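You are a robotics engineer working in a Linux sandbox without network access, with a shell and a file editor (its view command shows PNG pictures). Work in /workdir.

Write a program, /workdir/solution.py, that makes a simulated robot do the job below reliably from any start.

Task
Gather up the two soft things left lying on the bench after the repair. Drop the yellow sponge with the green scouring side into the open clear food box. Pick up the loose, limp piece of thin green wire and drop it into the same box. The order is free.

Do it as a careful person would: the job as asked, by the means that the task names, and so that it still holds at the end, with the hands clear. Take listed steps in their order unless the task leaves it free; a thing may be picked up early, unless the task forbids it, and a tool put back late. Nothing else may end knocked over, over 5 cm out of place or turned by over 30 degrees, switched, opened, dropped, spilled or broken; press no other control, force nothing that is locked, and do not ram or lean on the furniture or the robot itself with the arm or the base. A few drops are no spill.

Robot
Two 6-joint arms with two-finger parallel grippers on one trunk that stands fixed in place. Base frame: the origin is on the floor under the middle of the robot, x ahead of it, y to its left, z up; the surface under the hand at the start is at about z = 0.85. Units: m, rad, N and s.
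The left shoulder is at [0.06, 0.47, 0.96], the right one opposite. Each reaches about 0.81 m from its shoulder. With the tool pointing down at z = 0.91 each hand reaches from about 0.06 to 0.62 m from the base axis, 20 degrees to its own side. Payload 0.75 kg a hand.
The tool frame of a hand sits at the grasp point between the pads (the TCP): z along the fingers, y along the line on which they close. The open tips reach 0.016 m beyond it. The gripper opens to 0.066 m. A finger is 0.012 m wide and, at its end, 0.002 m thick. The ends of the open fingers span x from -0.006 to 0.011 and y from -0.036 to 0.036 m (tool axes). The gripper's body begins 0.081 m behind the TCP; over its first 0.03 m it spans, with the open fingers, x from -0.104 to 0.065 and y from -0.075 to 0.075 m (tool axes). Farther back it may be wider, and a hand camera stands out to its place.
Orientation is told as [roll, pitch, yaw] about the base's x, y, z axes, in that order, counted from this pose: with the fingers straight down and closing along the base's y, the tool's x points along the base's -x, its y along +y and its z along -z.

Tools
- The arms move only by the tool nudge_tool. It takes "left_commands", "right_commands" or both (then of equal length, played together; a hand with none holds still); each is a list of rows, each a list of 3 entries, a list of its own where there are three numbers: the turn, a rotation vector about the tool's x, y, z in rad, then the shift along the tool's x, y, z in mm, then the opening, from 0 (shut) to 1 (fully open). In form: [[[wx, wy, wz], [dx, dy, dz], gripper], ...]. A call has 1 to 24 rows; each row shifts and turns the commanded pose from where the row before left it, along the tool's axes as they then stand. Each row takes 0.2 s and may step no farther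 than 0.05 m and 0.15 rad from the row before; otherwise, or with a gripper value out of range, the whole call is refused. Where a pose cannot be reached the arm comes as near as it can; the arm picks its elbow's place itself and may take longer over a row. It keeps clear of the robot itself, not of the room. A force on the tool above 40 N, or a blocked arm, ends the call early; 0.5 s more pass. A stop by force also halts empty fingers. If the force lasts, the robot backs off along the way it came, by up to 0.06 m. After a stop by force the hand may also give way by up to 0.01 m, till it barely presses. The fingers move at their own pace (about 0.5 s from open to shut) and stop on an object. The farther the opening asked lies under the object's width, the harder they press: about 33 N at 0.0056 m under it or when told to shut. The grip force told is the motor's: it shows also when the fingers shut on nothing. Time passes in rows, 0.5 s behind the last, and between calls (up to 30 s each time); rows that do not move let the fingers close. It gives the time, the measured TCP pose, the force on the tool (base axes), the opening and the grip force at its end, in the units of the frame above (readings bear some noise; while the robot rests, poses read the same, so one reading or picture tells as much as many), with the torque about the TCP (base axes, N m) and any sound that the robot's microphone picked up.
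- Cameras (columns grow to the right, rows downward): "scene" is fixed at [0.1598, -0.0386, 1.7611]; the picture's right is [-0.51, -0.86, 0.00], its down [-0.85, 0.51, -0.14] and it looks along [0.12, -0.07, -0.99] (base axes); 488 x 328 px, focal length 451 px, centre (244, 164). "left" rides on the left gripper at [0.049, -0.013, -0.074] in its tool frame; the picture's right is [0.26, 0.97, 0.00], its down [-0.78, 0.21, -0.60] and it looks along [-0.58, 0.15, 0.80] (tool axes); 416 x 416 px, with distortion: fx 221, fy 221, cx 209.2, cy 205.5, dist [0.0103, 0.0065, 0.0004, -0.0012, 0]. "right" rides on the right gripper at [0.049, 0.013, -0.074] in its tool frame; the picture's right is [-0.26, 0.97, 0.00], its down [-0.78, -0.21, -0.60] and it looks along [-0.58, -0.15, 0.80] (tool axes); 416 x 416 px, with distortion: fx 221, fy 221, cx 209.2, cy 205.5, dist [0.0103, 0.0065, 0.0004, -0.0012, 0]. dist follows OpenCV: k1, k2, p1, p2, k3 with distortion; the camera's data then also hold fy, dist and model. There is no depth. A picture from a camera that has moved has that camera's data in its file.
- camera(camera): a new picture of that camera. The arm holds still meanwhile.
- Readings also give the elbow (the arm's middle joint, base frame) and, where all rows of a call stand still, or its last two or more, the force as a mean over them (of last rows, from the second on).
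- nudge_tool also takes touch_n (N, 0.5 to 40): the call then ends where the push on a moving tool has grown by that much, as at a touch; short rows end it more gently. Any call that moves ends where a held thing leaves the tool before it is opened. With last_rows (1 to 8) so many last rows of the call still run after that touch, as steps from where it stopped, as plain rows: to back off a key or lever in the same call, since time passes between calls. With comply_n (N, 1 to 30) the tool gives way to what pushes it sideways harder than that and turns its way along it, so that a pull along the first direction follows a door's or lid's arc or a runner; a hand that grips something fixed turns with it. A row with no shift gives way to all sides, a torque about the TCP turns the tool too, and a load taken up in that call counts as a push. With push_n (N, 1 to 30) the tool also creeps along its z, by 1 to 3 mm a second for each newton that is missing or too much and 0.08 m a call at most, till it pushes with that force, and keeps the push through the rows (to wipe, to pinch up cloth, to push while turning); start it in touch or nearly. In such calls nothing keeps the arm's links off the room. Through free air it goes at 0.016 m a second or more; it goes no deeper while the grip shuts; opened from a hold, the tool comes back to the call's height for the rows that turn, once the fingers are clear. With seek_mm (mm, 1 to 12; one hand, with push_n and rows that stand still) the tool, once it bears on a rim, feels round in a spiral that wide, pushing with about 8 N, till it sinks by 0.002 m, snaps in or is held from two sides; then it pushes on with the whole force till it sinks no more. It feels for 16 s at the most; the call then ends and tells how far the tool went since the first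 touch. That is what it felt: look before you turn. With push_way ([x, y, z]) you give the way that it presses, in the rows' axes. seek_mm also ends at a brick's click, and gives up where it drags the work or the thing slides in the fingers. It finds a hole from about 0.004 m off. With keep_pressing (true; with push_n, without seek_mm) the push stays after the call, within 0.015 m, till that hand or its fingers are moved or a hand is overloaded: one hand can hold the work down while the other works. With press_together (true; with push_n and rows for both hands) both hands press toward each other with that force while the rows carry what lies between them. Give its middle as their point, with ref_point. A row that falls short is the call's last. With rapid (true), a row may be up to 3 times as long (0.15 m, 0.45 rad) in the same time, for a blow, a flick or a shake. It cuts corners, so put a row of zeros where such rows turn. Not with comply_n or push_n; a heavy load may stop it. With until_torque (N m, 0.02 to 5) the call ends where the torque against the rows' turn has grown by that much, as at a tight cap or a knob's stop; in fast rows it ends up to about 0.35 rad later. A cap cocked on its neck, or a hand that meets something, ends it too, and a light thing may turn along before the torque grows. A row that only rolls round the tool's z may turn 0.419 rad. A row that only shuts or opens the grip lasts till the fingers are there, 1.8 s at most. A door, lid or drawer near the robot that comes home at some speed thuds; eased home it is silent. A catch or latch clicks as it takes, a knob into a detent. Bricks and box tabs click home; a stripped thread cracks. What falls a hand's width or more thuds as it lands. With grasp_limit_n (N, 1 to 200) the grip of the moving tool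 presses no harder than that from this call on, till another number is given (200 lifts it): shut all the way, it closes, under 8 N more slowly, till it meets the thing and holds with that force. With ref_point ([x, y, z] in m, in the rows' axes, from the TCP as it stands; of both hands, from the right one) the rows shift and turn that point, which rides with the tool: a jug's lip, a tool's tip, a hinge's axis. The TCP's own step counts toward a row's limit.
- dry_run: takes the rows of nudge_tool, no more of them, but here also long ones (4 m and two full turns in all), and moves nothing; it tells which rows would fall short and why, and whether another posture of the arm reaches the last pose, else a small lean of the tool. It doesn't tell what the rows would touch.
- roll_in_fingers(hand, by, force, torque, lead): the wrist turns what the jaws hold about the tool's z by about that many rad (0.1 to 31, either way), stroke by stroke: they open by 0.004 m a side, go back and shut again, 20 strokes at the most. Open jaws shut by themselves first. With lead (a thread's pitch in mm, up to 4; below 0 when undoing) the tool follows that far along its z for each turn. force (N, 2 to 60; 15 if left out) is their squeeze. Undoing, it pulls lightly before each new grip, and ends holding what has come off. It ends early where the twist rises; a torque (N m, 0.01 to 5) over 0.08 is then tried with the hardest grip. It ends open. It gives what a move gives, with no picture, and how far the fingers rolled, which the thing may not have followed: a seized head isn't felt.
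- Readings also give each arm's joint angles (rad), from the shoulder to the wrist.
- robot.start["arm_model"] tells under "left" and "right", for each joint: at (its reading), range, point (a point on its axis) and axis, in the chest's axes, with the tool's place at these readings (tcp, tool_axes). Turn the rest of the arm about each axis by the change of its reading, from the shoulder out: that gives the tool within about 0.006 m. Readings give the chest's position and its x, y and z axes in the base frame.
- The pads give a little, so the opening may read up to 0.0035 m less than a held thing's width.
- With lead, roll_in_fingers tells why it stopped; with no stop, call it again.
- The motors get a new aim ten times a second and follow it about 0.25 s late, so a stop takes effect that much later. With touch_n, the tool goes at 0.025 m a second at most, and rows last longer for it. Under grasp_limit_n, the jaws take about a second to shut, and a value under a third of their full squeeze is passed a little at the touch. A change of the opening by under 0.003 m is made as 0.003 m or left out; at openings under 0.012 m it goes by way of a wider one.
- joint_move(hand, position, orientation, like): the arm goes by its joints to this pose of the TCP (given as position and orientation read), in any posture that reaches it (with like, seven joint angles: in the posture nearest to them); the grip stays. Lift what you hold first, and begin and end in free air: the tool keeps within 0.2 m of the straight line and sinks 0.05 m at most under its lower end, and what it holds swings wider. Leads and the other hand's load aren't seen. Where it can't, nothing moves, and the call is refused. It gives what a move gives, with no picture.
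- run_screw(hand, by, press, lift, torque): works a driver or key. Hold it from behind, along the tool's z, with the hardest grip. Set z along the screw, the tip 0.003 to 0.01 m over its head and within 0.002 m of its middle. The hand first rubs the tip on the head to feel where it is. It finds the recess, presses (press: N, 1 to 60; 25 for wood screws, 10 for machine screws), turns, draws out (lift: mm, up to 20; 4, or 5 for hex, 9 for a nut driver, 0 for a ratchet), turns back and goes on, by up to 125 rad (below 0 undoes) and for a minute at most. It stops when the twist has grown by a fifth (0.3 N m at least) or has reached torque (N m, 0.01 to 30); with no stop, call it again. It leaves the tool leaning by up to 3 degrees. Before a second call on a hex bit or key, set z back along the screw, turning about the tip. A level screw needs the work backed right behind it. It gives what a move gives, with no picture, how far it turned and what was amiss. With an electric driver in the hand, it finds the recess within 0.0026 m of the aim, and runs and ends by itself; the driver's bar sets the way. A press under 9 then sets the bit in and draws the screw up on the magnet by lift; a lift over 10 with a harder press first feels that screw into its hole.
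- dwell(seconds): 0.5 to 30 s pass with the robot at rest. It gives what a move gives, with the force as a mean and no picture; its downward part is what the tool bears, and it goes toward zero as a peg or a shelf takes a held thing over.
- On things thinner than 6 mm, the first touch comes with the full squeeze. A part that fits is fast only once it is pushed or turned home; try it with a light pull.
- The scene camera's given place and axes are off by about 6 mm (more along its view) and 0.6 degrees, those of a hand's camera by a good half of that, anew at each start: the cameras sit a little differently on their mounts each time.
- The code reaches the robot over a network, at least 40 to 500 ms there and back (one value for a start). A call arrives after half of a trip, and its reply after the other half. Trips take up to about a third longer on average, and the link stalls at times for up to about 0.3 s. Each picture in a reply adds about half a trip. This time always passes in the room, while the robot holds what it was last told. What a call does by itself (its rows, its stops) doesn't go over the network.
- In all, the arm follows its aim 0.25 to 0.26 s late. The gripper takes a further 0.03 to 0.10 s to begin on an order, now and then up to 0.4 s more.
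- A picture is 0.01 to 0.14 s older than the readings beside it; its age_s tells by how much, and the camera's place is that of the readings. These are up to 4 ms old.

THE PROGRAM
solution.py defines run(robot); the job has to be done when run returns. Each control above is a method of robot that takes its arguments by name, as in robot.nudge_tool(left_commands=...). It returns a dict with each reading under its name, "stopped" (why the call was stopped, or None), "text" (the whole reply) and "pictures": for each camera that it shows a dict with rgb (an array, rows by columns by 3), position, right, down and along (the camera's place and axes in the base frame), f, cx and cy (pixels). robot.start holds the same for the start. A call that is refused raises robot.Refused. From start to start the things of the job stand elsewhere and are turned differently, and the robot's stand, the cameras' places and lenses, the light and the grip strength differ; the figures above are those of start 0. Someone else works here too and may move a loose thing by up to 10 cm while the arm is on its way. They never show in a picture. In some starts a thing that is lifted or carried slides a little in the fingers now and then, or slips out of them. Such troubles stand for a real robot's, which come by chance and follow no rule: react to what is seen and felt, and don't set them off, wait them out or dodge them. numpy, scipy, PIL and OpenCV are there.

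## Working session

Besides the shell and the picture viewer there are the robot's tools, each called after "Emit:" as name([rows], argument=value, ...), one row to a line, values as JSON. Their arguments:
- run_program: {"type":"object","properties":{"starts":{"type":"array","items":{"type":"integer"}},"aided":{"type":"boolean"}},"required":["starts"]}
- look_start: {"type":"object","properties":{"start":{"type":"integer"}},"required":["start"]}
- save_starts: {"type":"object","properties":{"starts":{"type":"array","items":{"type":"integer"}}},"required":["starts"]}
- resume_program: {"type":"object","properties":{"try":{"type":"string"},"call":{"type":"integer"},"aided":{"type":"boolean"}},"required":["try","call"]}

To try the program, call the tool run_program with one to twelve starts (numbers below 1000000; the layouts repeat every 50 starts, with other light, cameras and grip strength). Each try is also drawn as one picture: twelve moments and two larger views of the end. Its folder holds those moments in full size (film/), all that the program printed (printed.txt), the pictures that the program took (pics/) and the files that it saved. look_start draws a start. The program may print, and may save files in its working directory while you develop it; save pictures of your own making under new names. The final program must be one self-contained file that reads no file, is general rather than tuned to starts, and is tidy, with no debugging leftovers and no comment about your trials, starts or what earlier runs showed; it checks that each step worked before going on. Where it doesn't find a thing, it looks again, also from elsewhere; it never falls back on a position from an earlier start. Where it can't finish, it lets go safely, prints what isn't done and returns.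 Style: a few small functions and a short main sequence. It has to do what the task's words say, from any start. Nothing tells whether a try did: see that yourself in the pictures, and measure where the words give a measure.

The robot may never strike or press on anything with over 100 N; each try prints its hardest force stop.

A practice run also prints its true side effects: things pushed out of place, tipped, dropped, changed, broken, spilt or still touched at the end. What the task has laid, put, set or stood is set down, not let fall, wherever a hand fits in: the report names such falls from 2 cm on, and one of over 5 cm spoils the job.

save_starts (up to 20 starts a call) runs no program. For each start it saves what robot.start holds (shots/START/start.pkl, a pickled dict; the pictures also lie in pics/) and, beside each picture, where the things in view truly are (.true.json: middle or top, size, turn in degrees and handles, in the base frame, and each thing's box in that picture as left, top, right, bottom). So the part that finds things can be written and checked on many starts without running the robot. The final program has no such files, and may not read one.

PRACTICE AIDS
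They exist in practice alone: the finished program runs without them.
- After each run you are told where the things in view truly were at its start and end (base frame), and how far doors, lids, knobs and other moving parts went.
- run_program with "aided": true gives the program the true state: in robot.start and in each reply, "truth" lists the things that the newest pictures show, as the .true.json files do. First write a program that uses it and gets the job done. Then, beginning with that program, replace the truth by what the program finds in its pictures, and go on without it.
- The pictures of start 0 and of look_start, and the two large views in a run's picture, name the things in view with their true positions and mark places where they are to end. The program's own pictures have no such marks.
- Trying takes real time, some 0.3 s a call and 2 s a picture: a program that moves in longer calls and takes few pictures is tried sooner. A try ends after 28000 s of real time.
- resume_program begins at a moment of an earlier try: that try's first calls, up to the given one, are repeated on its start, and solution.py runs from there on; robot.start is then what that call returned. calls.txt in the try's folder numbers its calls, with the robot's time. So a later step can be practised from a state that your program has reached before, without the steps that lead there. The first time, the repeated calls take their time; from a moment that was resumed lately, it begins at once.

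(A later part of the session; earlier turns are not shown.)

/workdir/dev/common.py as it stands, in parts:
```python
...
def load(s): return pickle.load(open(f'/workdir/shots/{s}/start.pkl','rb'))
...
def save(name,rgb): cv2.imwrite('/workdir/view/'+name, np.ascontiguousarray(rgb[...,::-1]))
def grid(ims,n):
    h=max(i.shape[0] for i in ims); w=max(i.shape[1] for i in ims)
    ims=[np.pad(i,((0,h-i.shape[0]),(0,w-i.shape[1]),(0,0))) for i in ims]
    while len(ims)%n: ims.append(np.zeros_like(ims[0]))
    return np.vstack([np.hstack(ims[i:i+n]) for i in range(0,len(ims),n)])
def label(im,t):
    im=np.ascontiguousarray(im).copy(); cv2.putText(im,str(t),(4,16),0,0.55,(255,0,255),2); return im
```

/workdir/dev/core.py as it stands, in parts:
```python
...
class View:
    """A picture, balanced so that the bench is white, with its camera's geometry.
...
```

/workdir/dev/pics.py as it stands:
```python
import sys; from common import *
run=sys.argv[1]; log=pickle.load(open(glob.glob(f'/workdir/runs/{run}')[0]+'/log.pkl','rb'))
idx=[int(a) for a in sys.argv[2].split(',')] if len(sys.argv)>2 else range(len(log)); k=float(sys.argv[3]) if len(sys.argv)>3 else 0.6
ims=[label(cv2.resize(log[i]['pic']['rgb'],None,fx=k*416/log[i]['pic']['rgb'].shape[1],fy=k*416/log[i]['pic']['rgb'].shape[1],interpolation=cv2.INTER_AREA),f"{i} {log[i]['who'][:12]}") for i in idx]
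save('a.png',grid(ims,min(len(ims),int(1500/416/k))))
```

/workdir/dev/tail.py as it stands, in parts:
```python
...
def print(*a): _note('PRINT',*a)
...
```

Emit:
run_program(starts=[66,59,50,73], aided=true)

```text
start 66: the program ran to its end; ended at 633 s after 457 calls; force stops 0; side effects: none; picture: runs/035_start66/film.png
truly, at the start (base frame, m): sponge middle [0.562, -0.335, 0.866]; food box middle [0.518, 0.024, 0.88], turned -172.0 degrees; green wire middle [0.563, -0.218, 0.851]
truly, at the end (base frame, m): sponge middle [0.562, -0.335, 0.866]; food box middle [0.518, 0.024, 0.88], turned -172.0 degrees; green wire middle [0.555, -0.21, 0.853]; M3 by 10 screw middle [0.613, -0.036, 0.852], turned 40.0 degrees; front left wheel middle [0.737, -0.152, 0.88], turned to -0.0 degrees (shut 0.0, open 360.0); M3 by 8 screw middle [0.626, -0.018, 0.852], turned -70.0 degrees; suspension arm middle [0.764, -0.129, 0.874], turned to -0.0 degrees (shut 0.0, open 7.0); servo lead middle [0.77, -0.213, 0.861], turned to -0.0 degrees (shut 0.0, open 50.0); servo lead middle [0.785, -0.205, 0.888], turned to 0.0 degrees (shut 0.0, open 50.0); servo lead middle [0.801, -0.187, 0.891], turned to -0.0 degrees (shut 0.0, open 50.0); suspension arm middle [0.805, -0.079, 0.874], turned to -0.0 degrees (shut 0.0, open 7.0); rally car chassis middle [0.853, -0.16, 0.911], turned -39.0 degrees; steering knuckle middle [0.818, -0.053, 0.881], turned to 0.0 degrees (shut 0.0, open 16.0); front right wheel middle [0.823, -0.048, 0.88], turned to 0.0 degrees (shut 0.0, open 360.0); rally car shell middle [0.802, -0.343, 0.89], turned -27.0 degrees; motor fan middle [0.878, -0.21, 0.895], turned to -0.0 degrees (shut 0.0, open 360.0)
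truly, parts that move: front left wheel turns from 0 (shut) to 360 (open) degrees: -0 at the start, -0 to -0 on the way, -0 at the end; servo lead turns from 0 (shut) to 50 (open) degrees: -0 at the start, -0 to -0 on the way, -0 at the end; suspension arm turns from 0 (shut) to 7 (open) degrees: -0 at the start, -0 to -0 on the way, -0 at the end; suspension arm turns from 0 (shut) to 7 (open) degrees: -0 at the start, -0 to -0 on the way, -0 at the end; steering knuckle turns from 0 (shut) to 16 (open) degrees: 0 at the start, 0 to 0 on the way, 0 at the end; front right wheel turns from 0 (shut) to 360 (open) degrees: 0 at the start, 0 to 0 on the way, 0 at the end; motor fan turns from 0 (shut) to 360 (open) degrees: -0 at the start, -0 to -0 on the way, -0 at the end; rear left wheel turns from 0 (shut) to 360 (open) degrees: -0 at the start, -0 to -0 on the way, -0 at the end

start 59: the program ran to its end; ended at 602 s after 469 calls; force stops 2, the hardest at 40 N; side effects: none; picture: runs/035_start59/film.png
truly, at the start (base frame, m): sponge middle [0.421, -0.337, 0.866]; food box middle [0.381, 0.115, 0.88], turned -81.0 degrees; green wire middle [0.563, -0.118, 0.851]
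truly, at the end (base frame, m): sponge middle [0.421, -0.337, 0.866]; food box middle [0.395, 0.193, 0.88], turned -81.0 degrees; green wire middle [0.603, -0.115, 0.854]; front left wheel middle [0.737, -0.052, 0.88], turned to -0.0 degrees (shut 0.0, open 360.0); servo lead middle [0.771, -0.113, 0.861], turned to -0.0 degrees (shut 0.0, open 50.0); servo lead middle [0.785, -0.105, 0.888], turned to 0.0 degrees (shut 0.0, open 50.0); suspension arm middle [0.764, -0.028, 0.874], turned to -0.0 degrees (shut 0.0, open 7.0); servo lead middle [0.801, -0.087, 0.891], turned to -0.0 degrees (shut 0.0, open 50.0); M3 by 10 screw middle [0.613, 0.065, 0.852], turned 40.0 degrees; M3 by 8 screw middle [0.626, 0.082, 0.852], turned -70.0 degrees; rally car chassis middle [0.853, -0.06, 0.911], turned -39.0 degrees; rally car shell middle [0.802, -0.243, 0.89], turned -27.0 degrees; battery pack middle [0.873, -0.035, 0.871], turned 141.0 degrees; pickup wheel middle [0.889, 0.08, 0.878], turned to -0.0 degrees (shut 0.0, open 360.0); pickup wheel middle [0.793, 0.206, 0.878], turned to -0.0 degrees (shut 0.0, open 360.0); pickup shell middle [0.901, 0.159, 0.906], turned -53.0 degrees
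truly, parts that move: front left wheel turns from 0 (shut) to 360 (open) degrees: -0 at the start, -0 to -0 on the way, -0 at the end; servo lead turns from 0 (shut) to 50 (open) degrees: -0 at the start, -0 to -0 on the way, -0 at the end; suspension arm turns from 0 (shut) to 7 (open) degrees: -0 at the start, -0 to -0 on the way, -0 at the end; motor fan turns from 0 (shut) to 360 (open) degrees: -0 at the start, -0 to -0 on the way, -0 at the end; rear left wheel turns from 0 (shut) to 360 (open) degrees: -0 at the start, -0 to -0 on the way, -0 at the end; front right wheel turns from 0 (shut) to 360 (open) degrees: 0 at the start, 0 to 0 on the way, 0 at the end; throttle slider slides from 0 (shut) to 40 (open) mm: -0 at the start, -0 to -0 on the way, -0 at the end; suspension arm turns from 0 (shut) to 7 (open) degrees: -0 at the start, -0 to -0 on the way, -0 at the end

start 50: the program ran to its end; ended at 225 s after 147 calls; force stops 0; side effects: none; picture: runs/035_start50/film.png
truly, at the start (base frame, m): sponge middle [0.412, -0.216, 0.866]; food box middle [0.344, -0.074, 0.88], turned -15.0 degrees; green wire middle [0.513, -0.168, 0.851]; front left wheel middle [0.687, -0.102, 0.88], turned to -0.0 degrees (shut 0.0, open 360.0)
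truly, at the end (base frame, m): sponge middle [0.412, -0.216, 0.866]; food box middle [0.344, -0.074, 0.88], turned -15.0 degrees; green wire middle [0.446, 0.179, 0.856]; M3 by 8 screw middle [0.636, 0.278, 0.852], turned 70.0 degrees; M3 by 12 screw middle [0.655, 0.249, 0.852], turned -15.0 degrees; pickup wheel middle [0.743, 0.156, 0.878], turned to -0.0 degrees (shut 0.0, open 360.0); steering knuckle middle [0.768, -0.003, 0.881], turned to 0.0 degrees (shut 0.0, open 16.0); front right wheel middle [0.773, 0.002, 0.88], turned to 0.0 degrees (shut 0.0, open 360.0); front left wheel middle [0.687, -0.102, 0.88], turned to -0.0 degrees (shut 0.0, open 360.0); suspension arm middle [0.755, -0.029, 0.874], turned to -0.0 degrees (shut 0.0, open 7.0); suspension arm middle [0.714, -0.078, 0.874], turned to -0.0 degrees (shut 0.0, open 7.0); car stand middle [0.69, 0.48, 0.876], turned 0.0 degrees; pickup wheel middle [0.835, 0.225, 0.878], turned to -0.0 degrees (shut 0.0, open 360.0); model pickup middle [0.836, 0.128, 0.892], turned -53.0 degrees; pickup shell middle [0.851, 0.109, 0.906], turned -53.0 degrees; pickup wheel middle [0.839, 0.03, 0.878], turned to -0.0 degrees (shut 0.0, open 360.0)
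truly, parts that move: front left wheel turns from 0 (shut) to 360 (open) degrees: -0 at the start, -0 to -0 on the way, -0 at the end; transmitter power switch slides from 0 (shut) to 12 (open) mm: 0 at the start, 0 to 0 on the way, 0 at the end; servo lead turns from 0 (shut) to 50 (open) degrees: -0 at the start, -0 to -0 on the way, -0 at the end; suspension arm turns from 0 (shut) to 7 (open) degrees: -0 at the start, -0 to -0 on the way, -0 at the end; servo lead turns from 0 (shut) to 50 (open) degrees: 0 at the start, 0 to 0 on the way, 0 at the end; suspension arm turns from 0 (shut) to 7 (open) degrees: -0 at the start, -0 to -0 on the way, -0 at the end; steering knuckle turns from 0 (shut) to 16 (open) degrees: 0 at the start, 0 to 0 on the way, 0 at the end; front right wheel turns from 0 (shut) to 360 (open) degrees: 0 at the start, 0 to 0 on the way, 0 at the end
^
  File "solution.py", line 505, in rise
    self.go(pose, 0.02)
    ~~~~~~~^^^^^^^^^^^^
  File "solution.py", line 481, in go
    raise Setback(trouble)
<run_path>.Setback: the right arm fell short

start 73: the program ran to its end; ended at 98 s after 82 calls; force stops 0; side effects: green wire on the floor; picture: runs/035_start73/film.png
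truly, at the start (base frame, m): sponge middle [0.392, -0.338, 0.866]; food box middle [0.464, -0.025, 0.88], turned -167.0 degrees; green wire middle [0.563, -0.168, 0.851]
truly, at the end (base frame, m): sponge middle [0.392, -0.338, 0.866]; food box middle [0.464, -0.025, 0.88], turned -167.0 degrees; green wire middle [0.34, 0.111, 0.003]
truly, parts that move: front left wheel turns from 0 (shut) to 360 (open) degrees: -0 at the start, -0 to -0 on the way, -0 at the end; servo lead turns from 0 (shut) to 50 (open) degrees: -0 at the start, -0 to -0 on the way, -0 at the end; servo lead turns from 0 (shut) to 50 (open) degrees: 0 at the start, 0 to 0 on the way, 0 at the end; suspension arm turns from 0 (shut) to 7 (open) degrees: -0 at the start, -0 to -0 on the way, -0 at the end; suspension arm turns from 0 (shut) to 7 (open) degrees: -0 at the start, -0 to -0 on the way, -0 at the end; steering knuckle turns from 0 (shut) to 16 (open) degrees: 0 at the start, 0 to 0 on the way, 0 at the end; motor fan turns from 0 (shut) to 360 (open) degrees: -0 at the start, -0 to -0 on the way, -0 at the end; rear left wheel turns from 0 (shut) to 360 (open) degrees: -0 at the start, -0 to -0 on the way, -0 at the end
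```

```bash
cd /workdir/runs; for d in 035*; do echo $d; cat $d/res.txt | cut -c1-100; done
```

```text
035_start50
035_start59
C 5 [ 11 -14] 0.0/21>0.0/21>0.0/21
G 23 [ 1 -4] 0.4/21>0.0/20>0.0/20
G 42 [ 13 -15] 0.4/19>0.4/18>0.4/19
C 63 [0 1] 0.0/24>0.0/24>0.0/24
C 84 [ 15 -12] 0.4/27>0.0/22>0.0/21
G 103 [ 2 -1] 1.5/9>1.1/9>1.1/9
G 125 [ 15 -16] 0.0/14>0.0/13>0.0/12
C 145 [ 2 -1] 0.0/24>0.0/23>0.0/24
C 162 [ 13 -19] 0.0/22>0.0/21>0.0/21
G 181 [1 0] 0.0/24>0.0/24>0.0/24
G 200 [  7 -24] 0.4/12>0.4/13>0.4/13
C 221 [0 0] 0.0/23>0.0/22>0.0/22
C 241 ERR  stopped in row 9 (right hand): the force on the tool passed its limit at 40 N (the readin
G 253 [ 10 -14] 0.0/21>0.0/20>0.0/20
G 272 [1 0] 0.0/22>0.0/22>0.0/21
C 290 [  2 -28] LOST 0.0/21>0.0/21>0.0/22
C 312 [0 0] 0.0/26>0.0/24>0.0/24
G 330 [  7 -19] 0.0/24>0.0/24>0.0/21
G 349 [0 0] 0.0/26>0.0/26>0.0/26
C 368 [ 10 -18] 0.0/22>0.0/22>0.0/23
C 388 [0 0] 0.0/23>0.0/23>0.0/23
G 406 [  7 -12] 1.1/10>1.1/10>1.1/10
G 425 [ 1 -1] 0.0/26>0.0/25>0.0/24
C 444 [ 10 -19] STUCK1 0.0/23>0.0/23>0.0/22
035_start66
C 5 [ 1 -3] 0.0/28>0.0/28>0.0/28
G 23 [0 0] 0.7/13>0.8/14>0.8/14
G 41 [ 0 -7] 0.8/12>0.9/12>0.9/12
C 59 [-2 -1] 0.0/27>0.0/28>0.0/27
C 78 [ 1 -6] 0.0/30>0.0/29>0.0/28
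G 97 [-1 -2] 1.3/9>1.2/9>1.2/8
G 115 [ 19 -15] 0.0/26>0.0/26>0.0/25
C 134 [-2  0] 0.0/30>0.0/28>0.0/28
C 154 [ 2 -5] 0.0/28>0.0/27>0.0/27
G 172 [-2  0] 0.4/19>0.4/20>0.4/20
G 193 [ 2 -6] 0.7/14>0.7/14>0.7/15
C 212 [-1 -1] 0.0/30>0.0/30>0.0/30
C 232 [ 4 -7] 0.3/32>0.0/30>0.0/28
G 251 [-1 -2] 0.0/29>0.0/29>0.0/29
G 270 [ 1 -5] 0.0/23>0.0/23>0.0/23
C 290 [-1 -3] 0.0/28>0.0/28>0.0/27
C 312 [  2 -17] 0.0/26>0.0/26>0.0/27
G 330 [-1  0] 0.0/29>0.0/28>0.0/28
G 348 [ 2 -8] 0.0/26>0.0/26>0.0/26
C 367 [-1  0] 0.0/27>0.0/26>0.0/26
C 386 [ 10 -12] 0.0/26>0.0/25>0.0/26
G 404 [-1  0] 0.2/22>0.0/22>0.0/22
G 420 [ 1 -4] 0.6/18>0.6/18>0.3/17
C 440 [-1 -2] 0.0/28>0.0/27>0.0/26
035_start73
C 5 [ 7 -7] 0.0/25>0.0/25>0.0/24
G 23 MISS 0.3/18 the fingers missed the wire
G 37 MISS 0.0/22 the fingers missed the wire
C 52 MISS 0.0/24 the fingers missed the wire
C 66 ERR  the wire is not where it was
G 70 ERR  the wire is not where it was
G 74 ERR  the wire is not where it was
C 78 ERR  the wire is not where it wascat: 035_start50/res.txt: No such file or directory
```

```bash
cd /workdir/runs; sed -n '/^5 PIC/,$p' 035_start73/notes.txt | cut -c1-170 | sed -n '18,130p'
```

```text
      TRUE green wire (0.564, -0.169, 0.853) 0.858
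16 t24.0 r rise<pick_wire [ 563.7 -156.3  968.3] [ -1 -14  39] Fz -8.5 gap 0.0 24.9  
      TRUE green wire (0.565, -0.165, 0.945) 0.951
17 PIC 4 right colour_at_tips<pick_wire
      TRUE green wire (0.565, -0.165, 0.946) 0.951
     colour_at_tips [ True  True]
18 t28.4 r carry [ 370.6   88.2 1012.7] [  1 -32  52] Fz -7.3 gap 0.0 24.4  
      TRUE green wire (0.378, 0.086, 0.987) 0.996
19 t30.2 r close_in [371.4  92.1 962.2] [  1 -33  52] Fz 6.0 gap 0.0 24.8  
      TRUE green wire (0.38, 0.089, 0.936) 0.947
20 t31.4 r close_in [374.3  89.9 939.9] [ -1 -32  52] Fz 6.4 gap 0.0 24.8  
      TRUE green wire (0.383, 0.087, 0.914) 0.924
21 t32.2 r close_in [372.8  88.5 934. ] [ -1 -32  52] Fz 5.2 gap 0.0 24.4  
      TRUE green wire (0.382, 0.085, 0.908) 0.918
22 t34.0 r set_opening [372.6  88.5 933.4] [ -1 -32  52] Fz 0.3 gap 0.028 0.1  
      TRUE green wire (0.354, 0.088, 0.852) 0.854
23 t35.4 r rise [372.   87.4 983.3] [ -1 -31  52] Fz -6.8 gap 0.028 0.0  
24 t37.0 r look_at<pick_wire [320.2  40.5 975. ] [  3 -10  48] Fz -7.3 gap 0.066 0.0  
25 PIC 5 right look_at<pick_wire
     find_wire n194 mid[361  87 850] span104
26 t39.6 r pick_wire [358.8  84.6 909.7] [ -3 -22  97] Fz -0.6 gap 0.0159 0.1  
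27 PIC 6 right pick_wire
     follow_wire [361.   87.4 850. ]
28 t40.9 r close_in<pick_wire [360.6  84.9 892.3] [ -4 -22  98] Fz 5.7 gap 0.0159 0.1  
29 t41.7 r close_in<pick_wire [360.7  82.8 882.1] [ -4 -22  98] Fz 5.4 gap 0.0159 0.1  
30 t42.5 r close_in<pick_wire [360.8  82.6 879.8] [ -4 -21  98] Fz 5.6 gap 0.0159 0.1  
31 PIC 7 right pick_wire
     follow_wire [360.7  86.5 850. ]
32 t43.4 r close_in<pick_wire [359.9  83.7 876.9] [ -3 -22  98] Fz 5.8 gap 0.0159 0.1  
33 t45.8 r pick_wire [361.6  85.7 868.6] [ -3 -22  97] Fz 7.3 gap 0.0164 1.5  
34 t48.4 r set_opening<pick_wire [360.1  87.1 868.2] [ -3 -22  97] Fz 9.1 gap 0.0003 17.8  
      TRUE green wire (0.356, 0.089, 0.852) 0.854
35 t50.8 r rise<pick_wire [362.7  87.7 963.5] [-12 -22  96] Fz -8.4 gap 0.0 15.7  
      TRUE green wire (0.361, 0.09, 0.944) 0.948
36 PIC 8 right colour_at_tips<pick_wire
      TRUE green wire (0.362, 0.09, 0.942) 0.948
     colour_at_tips [False False]
37 t52.0 r set_opening [363.2  87.8 967.9] [-13 -23  96] Fz 5.0 gap 0.028 0.1  
      TRUE green wire (0.36, 0.091, 0.852) 0.853
38 t53.2 r look_at<pick_wire [341.9  38.1 953.3] [-6 -7 91] Fz -4.4 gap 0.066 0.1  
39 PIC 9 right look_at<pick_wire
     find_wire n201 mid[363  94 850] span108
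40 t55.5 r pick_wire [365.4  88.6 906. ] [ -3 -23  92] Fz -2.2 gap 0.0362 0.1  
41 PIC 10 right pick_wire
     follow_wire [365.5  91.8 850. ]
42 t56.9 r close_in<pick_wire [365.2  88.3 886.9] [ -3 -23  92] Fz 4.3 gap 0.0169 0.0  
43 t57.7 r close_in<pick_wire [365.1  87.6 883.1] [ -3 -23  92] Fz 0.7 gap 0.0169 0.2  
44 t58.5 r close_in<pick_wire [365.   87.1 881.8] [ -3 -23  92] Fz 5.3 gap 0.0169 0.1  
45 t59.3 r close_in<pick_wire [364.3  87.9 880.5] [ -3 -23  92] Fz 5.6 gap 0.0169 0.0  
46 PIC 11 right pick_wire
     follow_wire [365.2  91.2 850. ]
47 t60.2 r close_in<pick_wire [364.1  87.1 876.8] [ -3 -23  92] Fz 4.8 gap 0.0169 0.1  
48 t62.6 r pick_wire [368.2  90.1 868.8] [ -3 -23  92] Fz 6.6 gap 0.0172 1.5  
49 t65.0 r set_opening<pick_wire [365.4  91.7 868.4] [ -3 -23  92] Fz 10.4 gap 0.0 22.5  
      TRUE green wire (0.364, 0.093, 0.852) 0.854
50 t67.4 r rise<pick_wire [369.2  89.8 969.6] [-11 -25  90] Fz -8.4 gap 0.0 23.1  
      TRUE green wire (0.37, 0.092, 0.949) 0.954
51 PIC 12 right colour_at_tips<pick_wire
     colour_at_tips [False False]
52 t68.5 r set_opening [369.2  90.2 971.7] [-11 -25  90] Fz -8.7 gap 0.028 0.1  
      TRUE green wire (0.362, 0.091, 0.851) 0.853
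53 t69.9 r look_at<pick_wire [344.   33.2 963.6] [-5 -8 85] Fz -0.8 gap 0.066 0.0  
54 PIC 13 right look_at<pick_wire
     find_wire n181 mid[365 100 850] span113
55 t72.0 r pick_wire [364.6  83.4 914.8] [ -2 -21  75] Fz 0.4 gap 0.0392 0.0  
56 PIC 14 right pick_wire
     follow_wire [365.5  91.6 850. ]
57 t73.6 r close_in<pick_wire [364.   89.2 893.9] [ -1 -23  74] Fz 5.5 gap 0.0169 0.1  
58 t74.8 r close_in<pick_wire [364.   87.4 882.8] [ -1 -22  74] Fz 4.4 gap 0.0169 0.0  
59 t75.6 r close_in<pick_wire [364.4  87.5 880.9] [ -1 -22  74] Fz 5.2 gap 0.0169 0.0  
60 PIC 15 right pick_wire
     follow_wire [364.4  91.2 850. ]
61 t76.7 r close_in<pick_wire [362.7  87.3 875.5] [ -1 -22  74] Fz 4.6 gap 0.0169 0.2  
62 t79.1 r pick_wire [365.1  91.2 868.8] [ -1 -22  74] Fz 7.5 gap 0.0169 0.1  
63 t81.0 r set_opening<pick_wire [365.5  92.3 868.8] [ -1 -22  74] Fz 9.3 gap 0.0 24.2  
      TRUE green wire (0.364, 0.091, 0.851) 0.853
64 t83.5 r rise<pick_wire [366.5  94.3 961.1] [ -6 -26  72] Fz -8.2 gap 0.0 24.4  
      TRUE green wire (0.367, 0.094, 0.938) 0.944
65 PIC 16 right colour_at_tips<pick_wire
      TRUE green wire (0.367, 0.094, 0.938) 0.945
     colour_at_tips [False False]
66 t84.6 r set_opening [366.7  95.2 965.7] [ -6 -27  72] Fz 2.7 gap 0.028 0.1  
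      TRUE green wire (0.35, 0.102, 0.024) 0.055
67 t85.8 r look_at<pick_wire [328.8  46.2 952.8] [  0 -10  68] Fz 2.8 gap 0.066 0.0  
      TRUE green wire (0.34, 0.111, 0.003) 0.006
68 PIC 17 right look_at<pick_wire
     find_wire None
69 t86.9 r set_opening [327.3  45.4 952.5] [  0 -10  68] Fz -0.7 gap 0.028 0.1  
70 t88.2 r rise [327.5  45.4 964.4] [ -4 -10  67] Fz -8.3 gap 0.028 0.1  
71 t89.2 r look_at<pick_wire [314.   53.8 956.9] [  0 -11  67] Fz 4.8 gap 0.066 0.0  
72 PIC 18 right look_at<pick_wire
     find_wire None
73 t90.3 r set_opening [313.8  53.9 957. ] [  0 -11  66] Fz 2.0 gap 0.028 0.1  
74 t91.1 r rise [313.2  53.3 963.9] [  0 -11  66] Fz -8.7 gap 0.028 0.1  
75 t92.4 r look_at<pick_wire [313.5  53.7 960.4] [  0 -12  65] Fz 0.5 gap 0.066 0.1  
76 PIC 19 right look_at<pick_wire
     find_wire None
77 t93.6 r set_opening [313.4  53.7 960.5] [  0 -12  65] Fz 0.7 gap 0.028 0.1  
78 t94.4 r rise [312.8  53.4 966.3] [  0 -12  65] Fz -7.9 gap 0.028 0.0  
79 t95.7 r look_at<pick_wire [312.9  54.5 963.8] [  0 -12  64] Fz 3.2 gap 0.066 0.0  
80 PIC 20 right look_at<pick_wire
     find_wire None
81 t96.9 r set_opening [312.9  54.3 963.3] [  0 -12  64] Fz 5.6 gap 0.028 0.1  
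82 t97.7 r rise [312.3  53.4 965.5] [  0 -12  64] Fz -8.6 gap 0.028 0.1  
```

```bash
cd /workdir/runs; grep -n "TRUE green" 035_start50/notes.txt | awk -F'[(,)]' '{x=$2;y=$3; if (NR>1 && ((x-px)^2+(y-py)^2)>0.05^2) print $0; px=x;py=y}'; grep -n "passed its limit" 035_start59/notes.txt | cut -c1-140; grep -n "TRUE food" 035_start59/notes.txt | head
```

```text
32:      TRUE green wire (0.311, 0.072, 0.981) 1.001
63:      TRUE green wire (0.495, -0.134, 0.978) 0.997
99:      TRUE green wire (0.345, 0.052, 1.006) 1.023
107:      TRUE green wire (0.371, 0.102, 0.852) 0.854
413:251 t313.0 r pick_wire [ 563.8 -110.6  869.6] [  0 -17  36] Fz -2.0 gap 0.0155 0.0 stopped in row 9 (right hand): the force on the tool 
765:467 t597.9 r set_opening [ 609.8 -124.7  870.1] [  0 -23  30] Fz 6.8 gap 0.0 21.7 stopped in row 1 (right hand): the force on the tool p
2:      TRUE food box (0.381, 0.115, 0.88) -81.0 0
501:      TRUE food box (0.395, 0.193, 0.88) -81.0 0
```

```bash
cd /workdir/dev; python3 pics.py 035_start73 0,5,8,9,12,16 1; grep -n free_spot ../runs/035*/notes.txt; sed -n 88,125p ../runs/035_start50/notes.txt | cut -c1-150
```

```text
../runs/035_start50/notes.txt:11:     free_spot [340.  65. 850.]
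../runs/035_start59/notes.txt:11:     free_spot [410. -35. 850.]
../runs/035_start66/notes.txt:11:     free_spot [405. -70. 850.]
../runs/035_start73/notes.txt:11:     free_spot [395.  90. 850.]
     follow_wire [ 511.9 -185.7  850. ]
54 t76.7 r close_in<pick_wire [ 514.5 -185.4  879.7] [ 1  1 20] Fz 5.4 gap 0.0151 0.1  
55 t79.2 r pick_wire [ 514.6 -184.8  865.8] [ 1  1 20] Fz 11.2 gap 0.0154 0.5  
56 t82.6 r set_opening<pick_wire [ 514.3 -185.8  865.4] [ 1  1 20] Fz 5.7 gap 0.0 24.5  
      TRUE green wire (0.51, -0.168, 0.851) 0.853
57 t84.9 r rise<pick_wire [ 514.  -184.7  975.3] [ 0  1 20] Fz -8.3 gap 0.0 23.5  
      TRUE green wire (0.51, -0.167, 0.958) 0.962
58 PIC 12 right colour_at_tips<pick_wire
      TRUE green wire (0.509, -0.167, 0.959) 0.962
     colour_at_tips [ True  True]
59 t89.2 r carry [ 361.4   37.9 1018.3] [ -3 -20  91] Fz -5.9 gap 0.0 23.5  
      TRUE green wire (0.345, 0.052, 1.006) 1.023
60 t91.2 r close_in [362.2  40.  954.1] [ -3 -20  91] Fz 6.2 gap 0.0 23.7  
      TRUE green wire (0.347, 0.055, 0.942) 0.96
61 t92.3 r close_in [363.   39.3 942.3] [ -4 -20  91] Fz 6.2 gap 0.0 23.8  
      TRUE green wire (0.348, 0.054, 0.93) 0.949
62 t93.2 r close_in [362.6  38.  936.8] [ -4 -20  91] Fz 4.0 gap 0.0 23.6  
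      TRUE green wire (0.347, 0.053, 0.924) 0.942
63 t94.8 r set_opening [361.8  38.5 936.3] [ -4 -20  91] Fz 0.4 gap 0.0281 0.1  
      TRUE green wire (0.371, 0.102, 0.852) 0.854
64 t96.3 r rise [361.   38.9 989.1] [ -3 -19  91] Fz -7.9 gap 0.0281 0.1  
65 t97.5 r look_at<pick_wire [354.8  37.5 982.6] [ -5 -13  90] Fz -8.0 gap 0.0661 0.2  
66 PIC 13 right look_at<pick_wire
     find_wire n186 mid[375  86 850] span93
67 t100.5 r pick_wire [372.8  90.1 914.1] [-23   1 151] Fz 2.5 gap 0.0302 0.1  
68 PIC 14 right pick_wire
     follow_wire [383.9 102.1 850. ]
69 t102.9 r close_in<pick_wire [377.5  99.  893.9] [-26   1 152] Fz 5.0 gap 0.0151 0.0  
70 t104.0 r close_in<pick_wire [377.1  97.1 883.3] [-26   2 152] Fz 6.4 gap 0.0151 0.1  
71 t104.9 r close_in<pick_wire [377.6  96.9 877.1] [-26   2 152] Fz 3.4 gap 0.0151 0.2  
72 PIC 15 right pick_wire
     follow_wire [385.  102.3 850. ]
73 t107.8 r pick_wire [382.8 104.1 863.4] [-26   2 152] Fz 4.6 gap 0.0154 1.0  
74 t110.9 r set_opening<pick_wire [386.7 110.7 859.3] [-27   2 152] Fz 8.4 gap 0.0 24.3  
      TRUE green wire (0.378, 0.113, 0.854) 0.863
75 t113.5 r rise<pick_wire [386.1 110.  955. ] [-34   0 150] Fz -9.7 gap 0.0 24.1  
      TRUE green wire (0.376, 0.111, 0.851) 0.853
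76 PIC 16 right colour_at_tips<pick_wire
```

View /workdir/view/a.png

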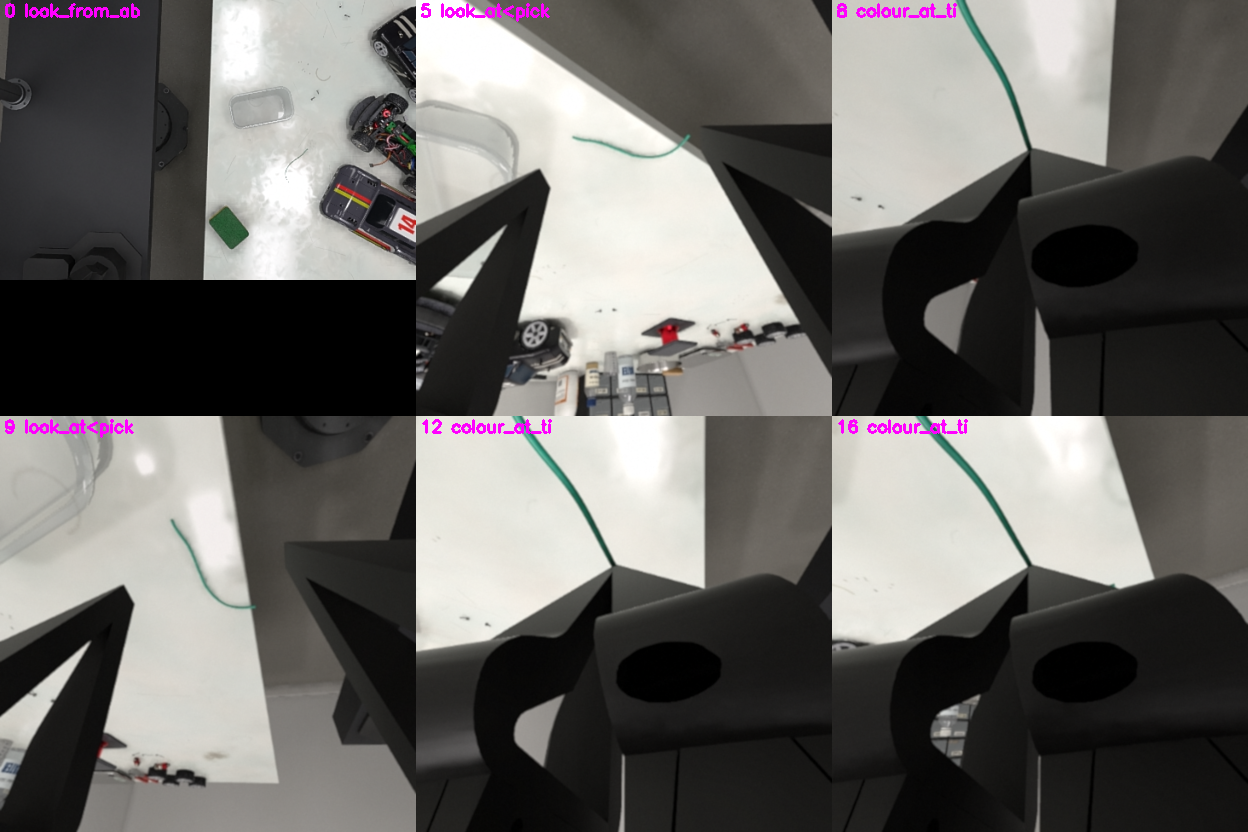

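```bash
cd /workdir/runs; for r in 034_start66 035_start66 034_start59 035_start59; do echo == $r; grep -v "find_\|PIC" $r/notes.txt | sed -n '9,36p' | cut -c1-110; done
```

```text
== 034_start66
8 t14.5 r pick_wire<fetch [ 555.3 -203.6  903.3] [ 1 -1 42] Fz -1.7 gap 0.0162 0.0  
     follow_wire [ 561.8 -205.5  850. ]
10 t16.1 r close_in<pick_wire [ 565.9 -202.   889.1] [-1 -4 42] Fz 6.3 gap 0.0162 0.2  
11 t17.0 r close_in<pick_wire [ 562.9 -204.9  881.3] [-1 -3 42] Fz 5.5 gap 0.0162 0.2  
     follow_wire [ 562.3 -207.1  850. ]
13 t18.1 r close_in<pick_wire [ 562.3 -205.1  879.9] [-1 -2 42] Fz 6.3 gap 0.0162 0.1  
14 t20.7 r work_on_bench<pick_wire [ 563.2 -204.8  867.3] [-1 -2 42] Fz 8.5 gap 0.0162 0.1  
15 t22.8 r set_opening<work_on_bench [ 560.5 -203.7  866.7] [-1 -2 43] Fz -1.4 gap 0.0 27.9  
      TRUE green wire (0.562, -0.217, 0.851) 0.852
16 t25.4 r rise<pick_wire [ 563.4 -204.3  981.1] [ 0 -9 42] Fz -8.0 gap 0.0 27.6  
      TRUE green wire (0.564, -0.214, 0.958) 0.972
      TRUE green wire (0.564, -0.213, 0.958) 0.975
     colour_at_tips [ True  True]
     free_spot [405. -70. 850.]
18 t29.1 r carry<set_down [393.7 -83.5 999.5] [  2   1 116] Fz -6.1 gap 0.0 26.7  
      TRUE green wire (0.408, -0.092, 0.978) 0.985
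19 t31.0 r close_in<set_down [390.1 -83.3 934.5] [  2   0 117] Fz 1.9 gap 0.0 25.9  
      TRUE green wire (0.404, -0.091, 0.913) 0.92
20 t32.1 r close_in<set_down [392.3 -80.2 924.5] [  1   0 117] Fz 2.6 gap 0.0 27.0  
      TRUE green wire (0.407, -0.088, 0.903) 0.909
21 t33.0 r close_in<set_down [392.5 -79.8 922.6] [  1   0 117] Fz 2.7 gap 0.0 26.9  
      TRUE green wire (0.407, -0.087, 0.901) 0.907
22 t33.9 r close_in<set_down [391.7 -81.1 918.8] [  1   0 117] Fz 0.9 gap 0.0 26.7  
      TRUE green wire (0.406, -0.089, 0.897) 0.903
23 t35.5 r set_opening<set_down [391.9 -81.3 919.1] [  1   0 117] Fz -3.4 gap 0.0281 0.1  
      TRUE green wire (0.41, -0.085, 0.893) 0.904
24 t37.0 r rise<empty_hand [393.1 -79.8 987.4] [  2   0 117] Fz -8.3 gap 0.0281 0.0  
      TRUE green wire (0.412, -0.084, 0.961) 0.972
== 035_start66
6 t12.8 r look_at<pick_wire [ 536.  -222.3  978.8] [ 0 -2 45] Fz -6.1 gap 0.066 0.1  
8 t14.6 r pick_wire [ 557.4 -201.9  903.7] [ 0 -3 39] Fz -0.3 gap 0.0162 0.0  
     follow_wire [ 562.4 -205.1  850. ]
10 t16.1 r close_in<pick_wire [ 564.7 -203.4  887.3] [-1 -4 39] Fz 5.6 gap 0.0162 0.0  
11 t17.0 r close_in<pick_wire [ 563.6 -203.9  883.7] [-1 -3 39] Fz 4.5 gap 0.0162 0.0  
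12 t17.9 r close_in<pick_wire [ 562.3 -204.3  878.3] [-1 -3 39] Fz 5.4 gap 0.0162 0.0  
     follow_wire [ 562.7 -206.8  850. ]
14 t20.7 r pick_wire [ 563.4 -203.9  867.6] [-1 -3 39] Fz 9.6 gap 0.0161 0.1  
15 t23.0 r set_opening<pick_wire [ 562.4 -202.3  867. ] [-1 -3 39] Fz 6.7 gap 0.0 27.8  
      TRUE green wire (0.564, -0.216, 0.852) 0.853
16 t25.5 r rise<pick_wire [ 563.7 -202.4  975.7] [ 0 -9 39] Fz -9.1 gap 0.0 28.3  
      TRUE green wire (0.564, -0.217, 0.948) 0.958
      TRUE green wire (0.564, -0.217, 0.948) 0.959
     colour_at_tips [ True  True]
18 t29.1 r carry [ 391.5  -62.1 1008.6] [ 0  0 42] Fz -10.9 gap 0.0 28.6  
      TRUE green wire (0.391, -0.081, 0.983) 0.993
19 t31.0 r close_in [390.  -61.9 931.9] [ 0  1 42] Fz 3.5 gap 0.0 27.9  
      TRUE green wire (0.39, -0.081, 0.906) 0.917
20 t31.9 r close_in [391.2 -59.  925. ] [ 0  0 42] Fz 1.8 gap 0.0 28.0  
      TRUE green wire (0.391, -0.078, 0.899) 0.909
21 t32.8 r close_in [391.  -59.1 923.4] [ 0  0 42] Fz 3.4 gap 0.0 28.2  
      TRUE green wire (0.391, -0.078, 0.897) 0.908
22 t34.3 r set_opening [390.9 -59.4 923.2] [ 0  0 42] Fz 2.3 gap 0.0281 0.1  
      TRUE green wire (0.385, -0.08, 0.856) 0.868
23 t35.8 r rise [391.3 -58.8 990.4] [ 0  0 42] Fz -8.7 gap 0.0281 0.2  
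      TRUE green wire (0.385, -0.08, 0.856) 0.87
24 t36.9 r look_at<pick_wire [362.7 -99.5 982.7] [ 0  3 42] Fz 4.1 gap 0.066 0.1  
26 t40.1 r pick_wire [367.9 -80.1 921.2] [  0   0 126] Fz 5.8 gap 0.0158 0.0  
== 034_start59
8 t13.7 r pick_wire<fetch [ 562.6 -107.9  907.9] [  0 -17  41] Fz 5.8 gap 0.0159 0.1  
     follow_wire [ 564.1 -105.3  850. ]
10 t14.9 r close_in<pick_wire [ 562.  -107.4  888. ] [  0 -17  41] Fz 6.3 gap 0.0159 0.1  
11 t15.7 r close_in<pick_wire [ 561.7 -107.6  882. ] [  0 -17  41] Fz 6.8 gap 0.0159 0.0  
12 t16.5 r close_in<pick_wire [ 560.3 -107.7  874.9] [  0 -17  41] Fz 5.6 gap 0.0159 0.0  
     follow_wire [ 563.2 -105.9  850. ]
14 t19.0 r work_on_bench<pick_wire [ 562.2 -106.1  869.1] [  0 -18  41] Fz 7.2 gap 0.0159 0.2  
15 t21.4 r set_opening<work_on_bench [ 567.2 -107.7  869.4] [  0 -18  40] Fz 8.4 gap 0.0 21.2  
      TRUE green wire (0.567, -0.12, 0.853) 0.856
16 t23.6 r rise<pick_wire [ 566.5 -104.2  959.5] [ -2 -22  39] Fz -9.3 gap 0.0 21.1  
      TRUE green wire (0.569, -0.116, 0.939) 0.94
      TRUE green wire (0.569, -0.116, 0.939) 0.941
     colour_at_tips [ True  True]
     free_spot [410. -35. 850.]
18 t27.3 r carry<set_down [393.5 -40.7 970.7] [  0  -3 118] Fz -8.9 gap 0.0 22.1  
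      TRUE green wire (0.404, -0.052, 0.949) 0.956
19 t28.7 r close_in<set_down [392.4 -41.7 920.8] [  1  -3 118] Fz 1.5 gap 0.0 22.0  
      TRUE green wire (0.402, -0.053, 0.899) 0.906
20 t29.5 r close_in<set_down [394.1 -41.5 915.8] [  0  -2 118] Fz 2.2 gap 0.0 21.5  
      TRUE green wire (0.405, -0.053, 0.894) 0.901
21 t30.3 r close_in<set_down [393.8 -41.8 910.1] [  0  -2 118] Fz 3.5 gap 0.0 20.9  
      TRUE green wire (0.404, -0.053, 0.889) 0.896
22 t31.7 r set_opening<set_down [394.3 -42.3 910.2] [  0  -2 118] Fz -1.6 gap 0.0281 0.1  
      TRUE green wire (0.417, -0.044, 0.883) 0.894
23 t33.1 r rise<empty_hand [394.3 -42.2 970.5] [ -1  -1 118] Fz -9.3 gap 0.0281 0.0  
      TRUE green wire (0.419, -0.044, 0.944) 0.955
      TRUE green wire (0.419, -0.044, 0.945) 0.955
     colour_at_tips [ True False]
== 035_start59
6 t12.0 r look_at<pick_wire [ 520.9 -137.6  975. ] [-4 -9 45] Fz -7.6 gap 0.0659 0.0  
8 t13.6 r pick_wire [ 562.1 -108.2  908. ] [  0 -17  40] Fz 5.8 gap 0.0159 0.0  
     follow_wire [ 563.1 -105.7  850. ]
10 t14.9 r close_in<pick_wire [ 560.7 -108.3  884.5] [  0 -17  40] Fz 5.8 gap 0.0159 0.1  
11 t15.7 r close_in<pick_wire [ 560.5 -107.1  881.2] [  0 -17  39] Fz 6.4 gap 0.0159 0.0  
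     follow_wire [ 562.1 -106.5  850. ]
13 t16.6 r close_in<pick_wire [ 559.1 -108.2  876.1] [  0 -17  39] Fz 5.3 gap 0.0159 0.1  
14 t19.0 r pick_wire [ 561.2 -106.9  869.1] [  0 -17  39] Fz 8.2 gap 0.0159 0.2  
15 t21.0 r set_opening<pick_wire [ 565.6 -108.5  869.4] [  0 -17  39] Fz 9.9 gap 0.0 21.1  
      TRUE green wire (0.567, -0.119, 0.855) 0.868
16 t23.2 r rise<pick_wire [ 565.3 -105.8  959.8] [  0 -22  38] Fz -8.9 gap 0.0 21.1  
      TRUE green wire (0.568, -0.116, 0.935) 0.941
      TRUE green wire (0.569, -0.116, 0.936) 0.941
     colour_at_tips [ True  True]
18 t26.4 r carry [396.3 -22.3 985.1] [ 1 -7 44] Fz -9.7 gap 0.0 22.1  
      TRUE green wire (0.396, -0.037, 0.962) 0.969
19 t28.1 r close_in [394.4 -22.7 927.7] [ 1 -6 45] Fz 3.8 gap 0.0 21.9  
      TRUE green wire (0.394, -0.038, 0.905) 0.911
20 t29.1 r close_in [396.9 -23.5 918.6] [ 0 -7 45] Fz 3.2 gap 0.0 21.5  
      TRUE green wire (0.396, -0.038, 0.895) 0.902
21 t29.9 r close_in [397.  -23.2 916.2] [ 0 -7 45] Fz 4.3 gap 0.0 20.9  
      TRUE green wire (0.397, -0.038, 0.893) 0.9
22 t31.3 r set_opening [397.1 -23.6 916.2] [ 0 -7 45] Fz 0.0 gap 0.0281 0.1  
      TRUE green wire (0.444, -0.061, 0.853) 0.856
23 t32.7 r rise [397.5 -23.6 978.7] [ 0 -7 45] Fz -8.4 gap 0.0281 0.1  
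24 t33.9 r look_at<pick_wire [419.1 -80.3 981.5] [ 0  1 44] Fz -5.6 gap 0.0659 0.1  
26 t36.5 r pick_wire [447.8 -51.6 910.7] [  2  -3 -15] Fz 0.5 gap 0.0163 0.0  
     follow_wire [449.9 -49.6 850. ]
```

```bash
cd /workdir/dev; cat > ct.py <<'E'
import sys; from common import *
sys.path.insert(0,'/workdir/dev'); import core as S
data=[]
for d in sorted(glob.glob('/workdir/runs/03[2-5]_*/log.pkl')):
    log=pickle.load(open(d,'rb'))
    for i,e in enumerate(log):
        if e['who'].startswith('colour_at_tips') and e['truth'] is not None:
            r=e['read']; c=e['cam']; pos=np.array(r[c+'_position']); T={t['name']:t for t in e['truth']}
            up=[n for n in('green wire','sponge') if n in T and T[n]['centre'][2]>0.915]
            data.append((d[14:-8],i,e['pic'],r[c+'_finger_gap'],c,up,dict(e['out'])['colour_at_tips'],pos))
pickle.dump(data,open('ct.pkl','wb'))
import collections
print(collections.Counter((tuple(x[5]),bool(x[6].any()),x[3]<0.005) for x in data))
for x in data:
    if bool(x[5])!=x[6].any(): print(x[0],x[1],x[3],x[5],x[6])
x=[x for x in data if x[0]=='035_start73' and x[1]==12][0]
v=S.View(x[2]); np.set_printoptions(precision=2,linewidth=200,suppress=True)
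for row in range(110,156,4):
    col=np.argmax(v.rgb[row,150:220,1]-v.rgb[row,150:220,0])+150; print(row,col,v.rgb[row,col])
E
python3 ct.py
```

```text
Counter({(('sponge',), True, False): 122, (('green wire',), True, True): 101, ((), False, False): 96, (('green wire',), True, False): 62, (('green wire',), False, True): 7, ((), False, True): 4, (('sponge',), False, False): 1, ((), True, False): 1})
033_start52 5 0.0 ['green wire'] [False False]
034_start54 4 0.0 ['green wire'] [False False]
034_start59 40 0.0659 ['sponge'] [False False]
034_start66 61 0.066 [] [ True False]
034_start66 68 0.0 ['green wire'] [False False]
035_start50 32 0.0 ['green wire'] [False False]
035_start73 8 0.0 ['green wire'] [False False]
035_start73 12 0.0 ['green wire'] [False False]
035_start73 16 0.0 ['green wire'] [False False]
110 177 [0.11 0.32 0.26]
114 179 [0.12 0.35 0.28]
118 181 [0.12 0.33 0.27]
122 183 [0.11 0.31 0.26]
126 185 [0.12 0.35 0.28]
130 187 [0.12 0.33 0.26]
134 189 [0.11 0.28 0.22]
138 191 [0.1  0.27 0.22]
142 193 [0.1  0.23 0.18]
146 195 [0.09 0.16 0.13]
150 198 [0.26 0.29 0.27]
154 164 [1.02 1.03 1.03]
```

```bash
cd /workdir/dev; cat > cl.py <<'E'
import sys; from common import *
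ims=[]
for a in sys.argv[1:]:
    run,idx=a.split(':'); log=pickle.load(open(f'/workdir/runs/{run}/log.pkl','rb'))
    for i in map(int,idx.split(',')):
        im=log[i]['pic']['rgb'][20:320,60:360]; im=(255*(im/255)**0.7).astype(np.uint8)
        ims.append(label(im,f'{run[-2:]} {i} {log[i]["who"][15:19]}'))
save('a.png',grid(ims,5))
E
python3 cl.py 033_start52:5 034_start54:4 034_start59:40 034_start66:61,68 035_start50:32 035_start73:8; grep -B12 -A12 "PIC 40 " ../runs/034_start59/notes.txt | cut -c1-140
```

```text
164 t237.5 r carry<set_down [408.6 -37.7 982.9] [ -5  -7 123] Fz -9.2 gap 0.0429 5.5  
      TRUE sponge (0.41, -0.041, 0.97) 0.997
165 t239.1 r close_in<set_down [409.5 -34.6 930.3] [ -6  -7 124] Fz 5.6 gap 0.0429 5.6  
      TRUE sponge (0.411, -0.038, 0.917) 0.944
166 t240.1 r close_in<set_down [408.5 -34.5 918.7] [ -6  -7 124] Fz 6.0 gap 0.0429 5.9  
      TRUE sponge (0.41, -0.038, 0.906) 0.933
167 t240.8 r close_in<set_down [408.3 -34.8 911. ] [ -6  -7 124] Fz 6.9 gap 0.0429 5.8  
      TRUE sponge (0.41, -0.038, 0.898) 0.926
168 t242.7 r set_opening<set_down [408.3 -34.8 910.5] [ -6  -7 124] Fz -1.4 gap 0.0659 0.0  
      TRUE sponge (0.41, -0.04, 0.876) 0.903
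169 t244.5 r rise<empty_hand [408.3 -35.6 979.3] [ -6  -3 124] Fz -7.9 gap 0.0659 0.0  
      TRUE sponge (0.408, -0.045, 0.938) 0.968
170 PIC 40 right colour_at_tips<load_clings
      TRUE sponge (0.408, -0.045, 0.938) 0.969
     colour_at_tips [False  True]
171 t246.2 r load_clings<empty_hand [474.1 -33.3 999.3] [-23   8 123] Fz 1.9 gap 0.0659 0.1  
      TRUE sponge (0.397, -0.046, 0.866) 0.882
172 PIC 41 right colour_at_tips<load_clings
     colour_at_tips [False False]
173 t247.8 r load_clings<empty_hand [410.3 -33.3 983.5] [ -7  -2 124] Fz 0.0 gap 0.0659 0.1  
174 t251.3 r park<clear_away [ 242.  -555.9 1094. ] [ 1  1 18] Fz -9.5 gap 0.0659 0.0  
175 t252.2 r park<clear_away [ 240.3 -559.5 1094.3] [ 1  1 17] Fz -4.4 gap 0.0659 0.0  
176 PIC 42 scene look_from_above
     find_box top[391 126 910] yaw99.7 tilt[0. 0.] h60 s0.72
     find_wire n67 mid[366 135 850] span100
```

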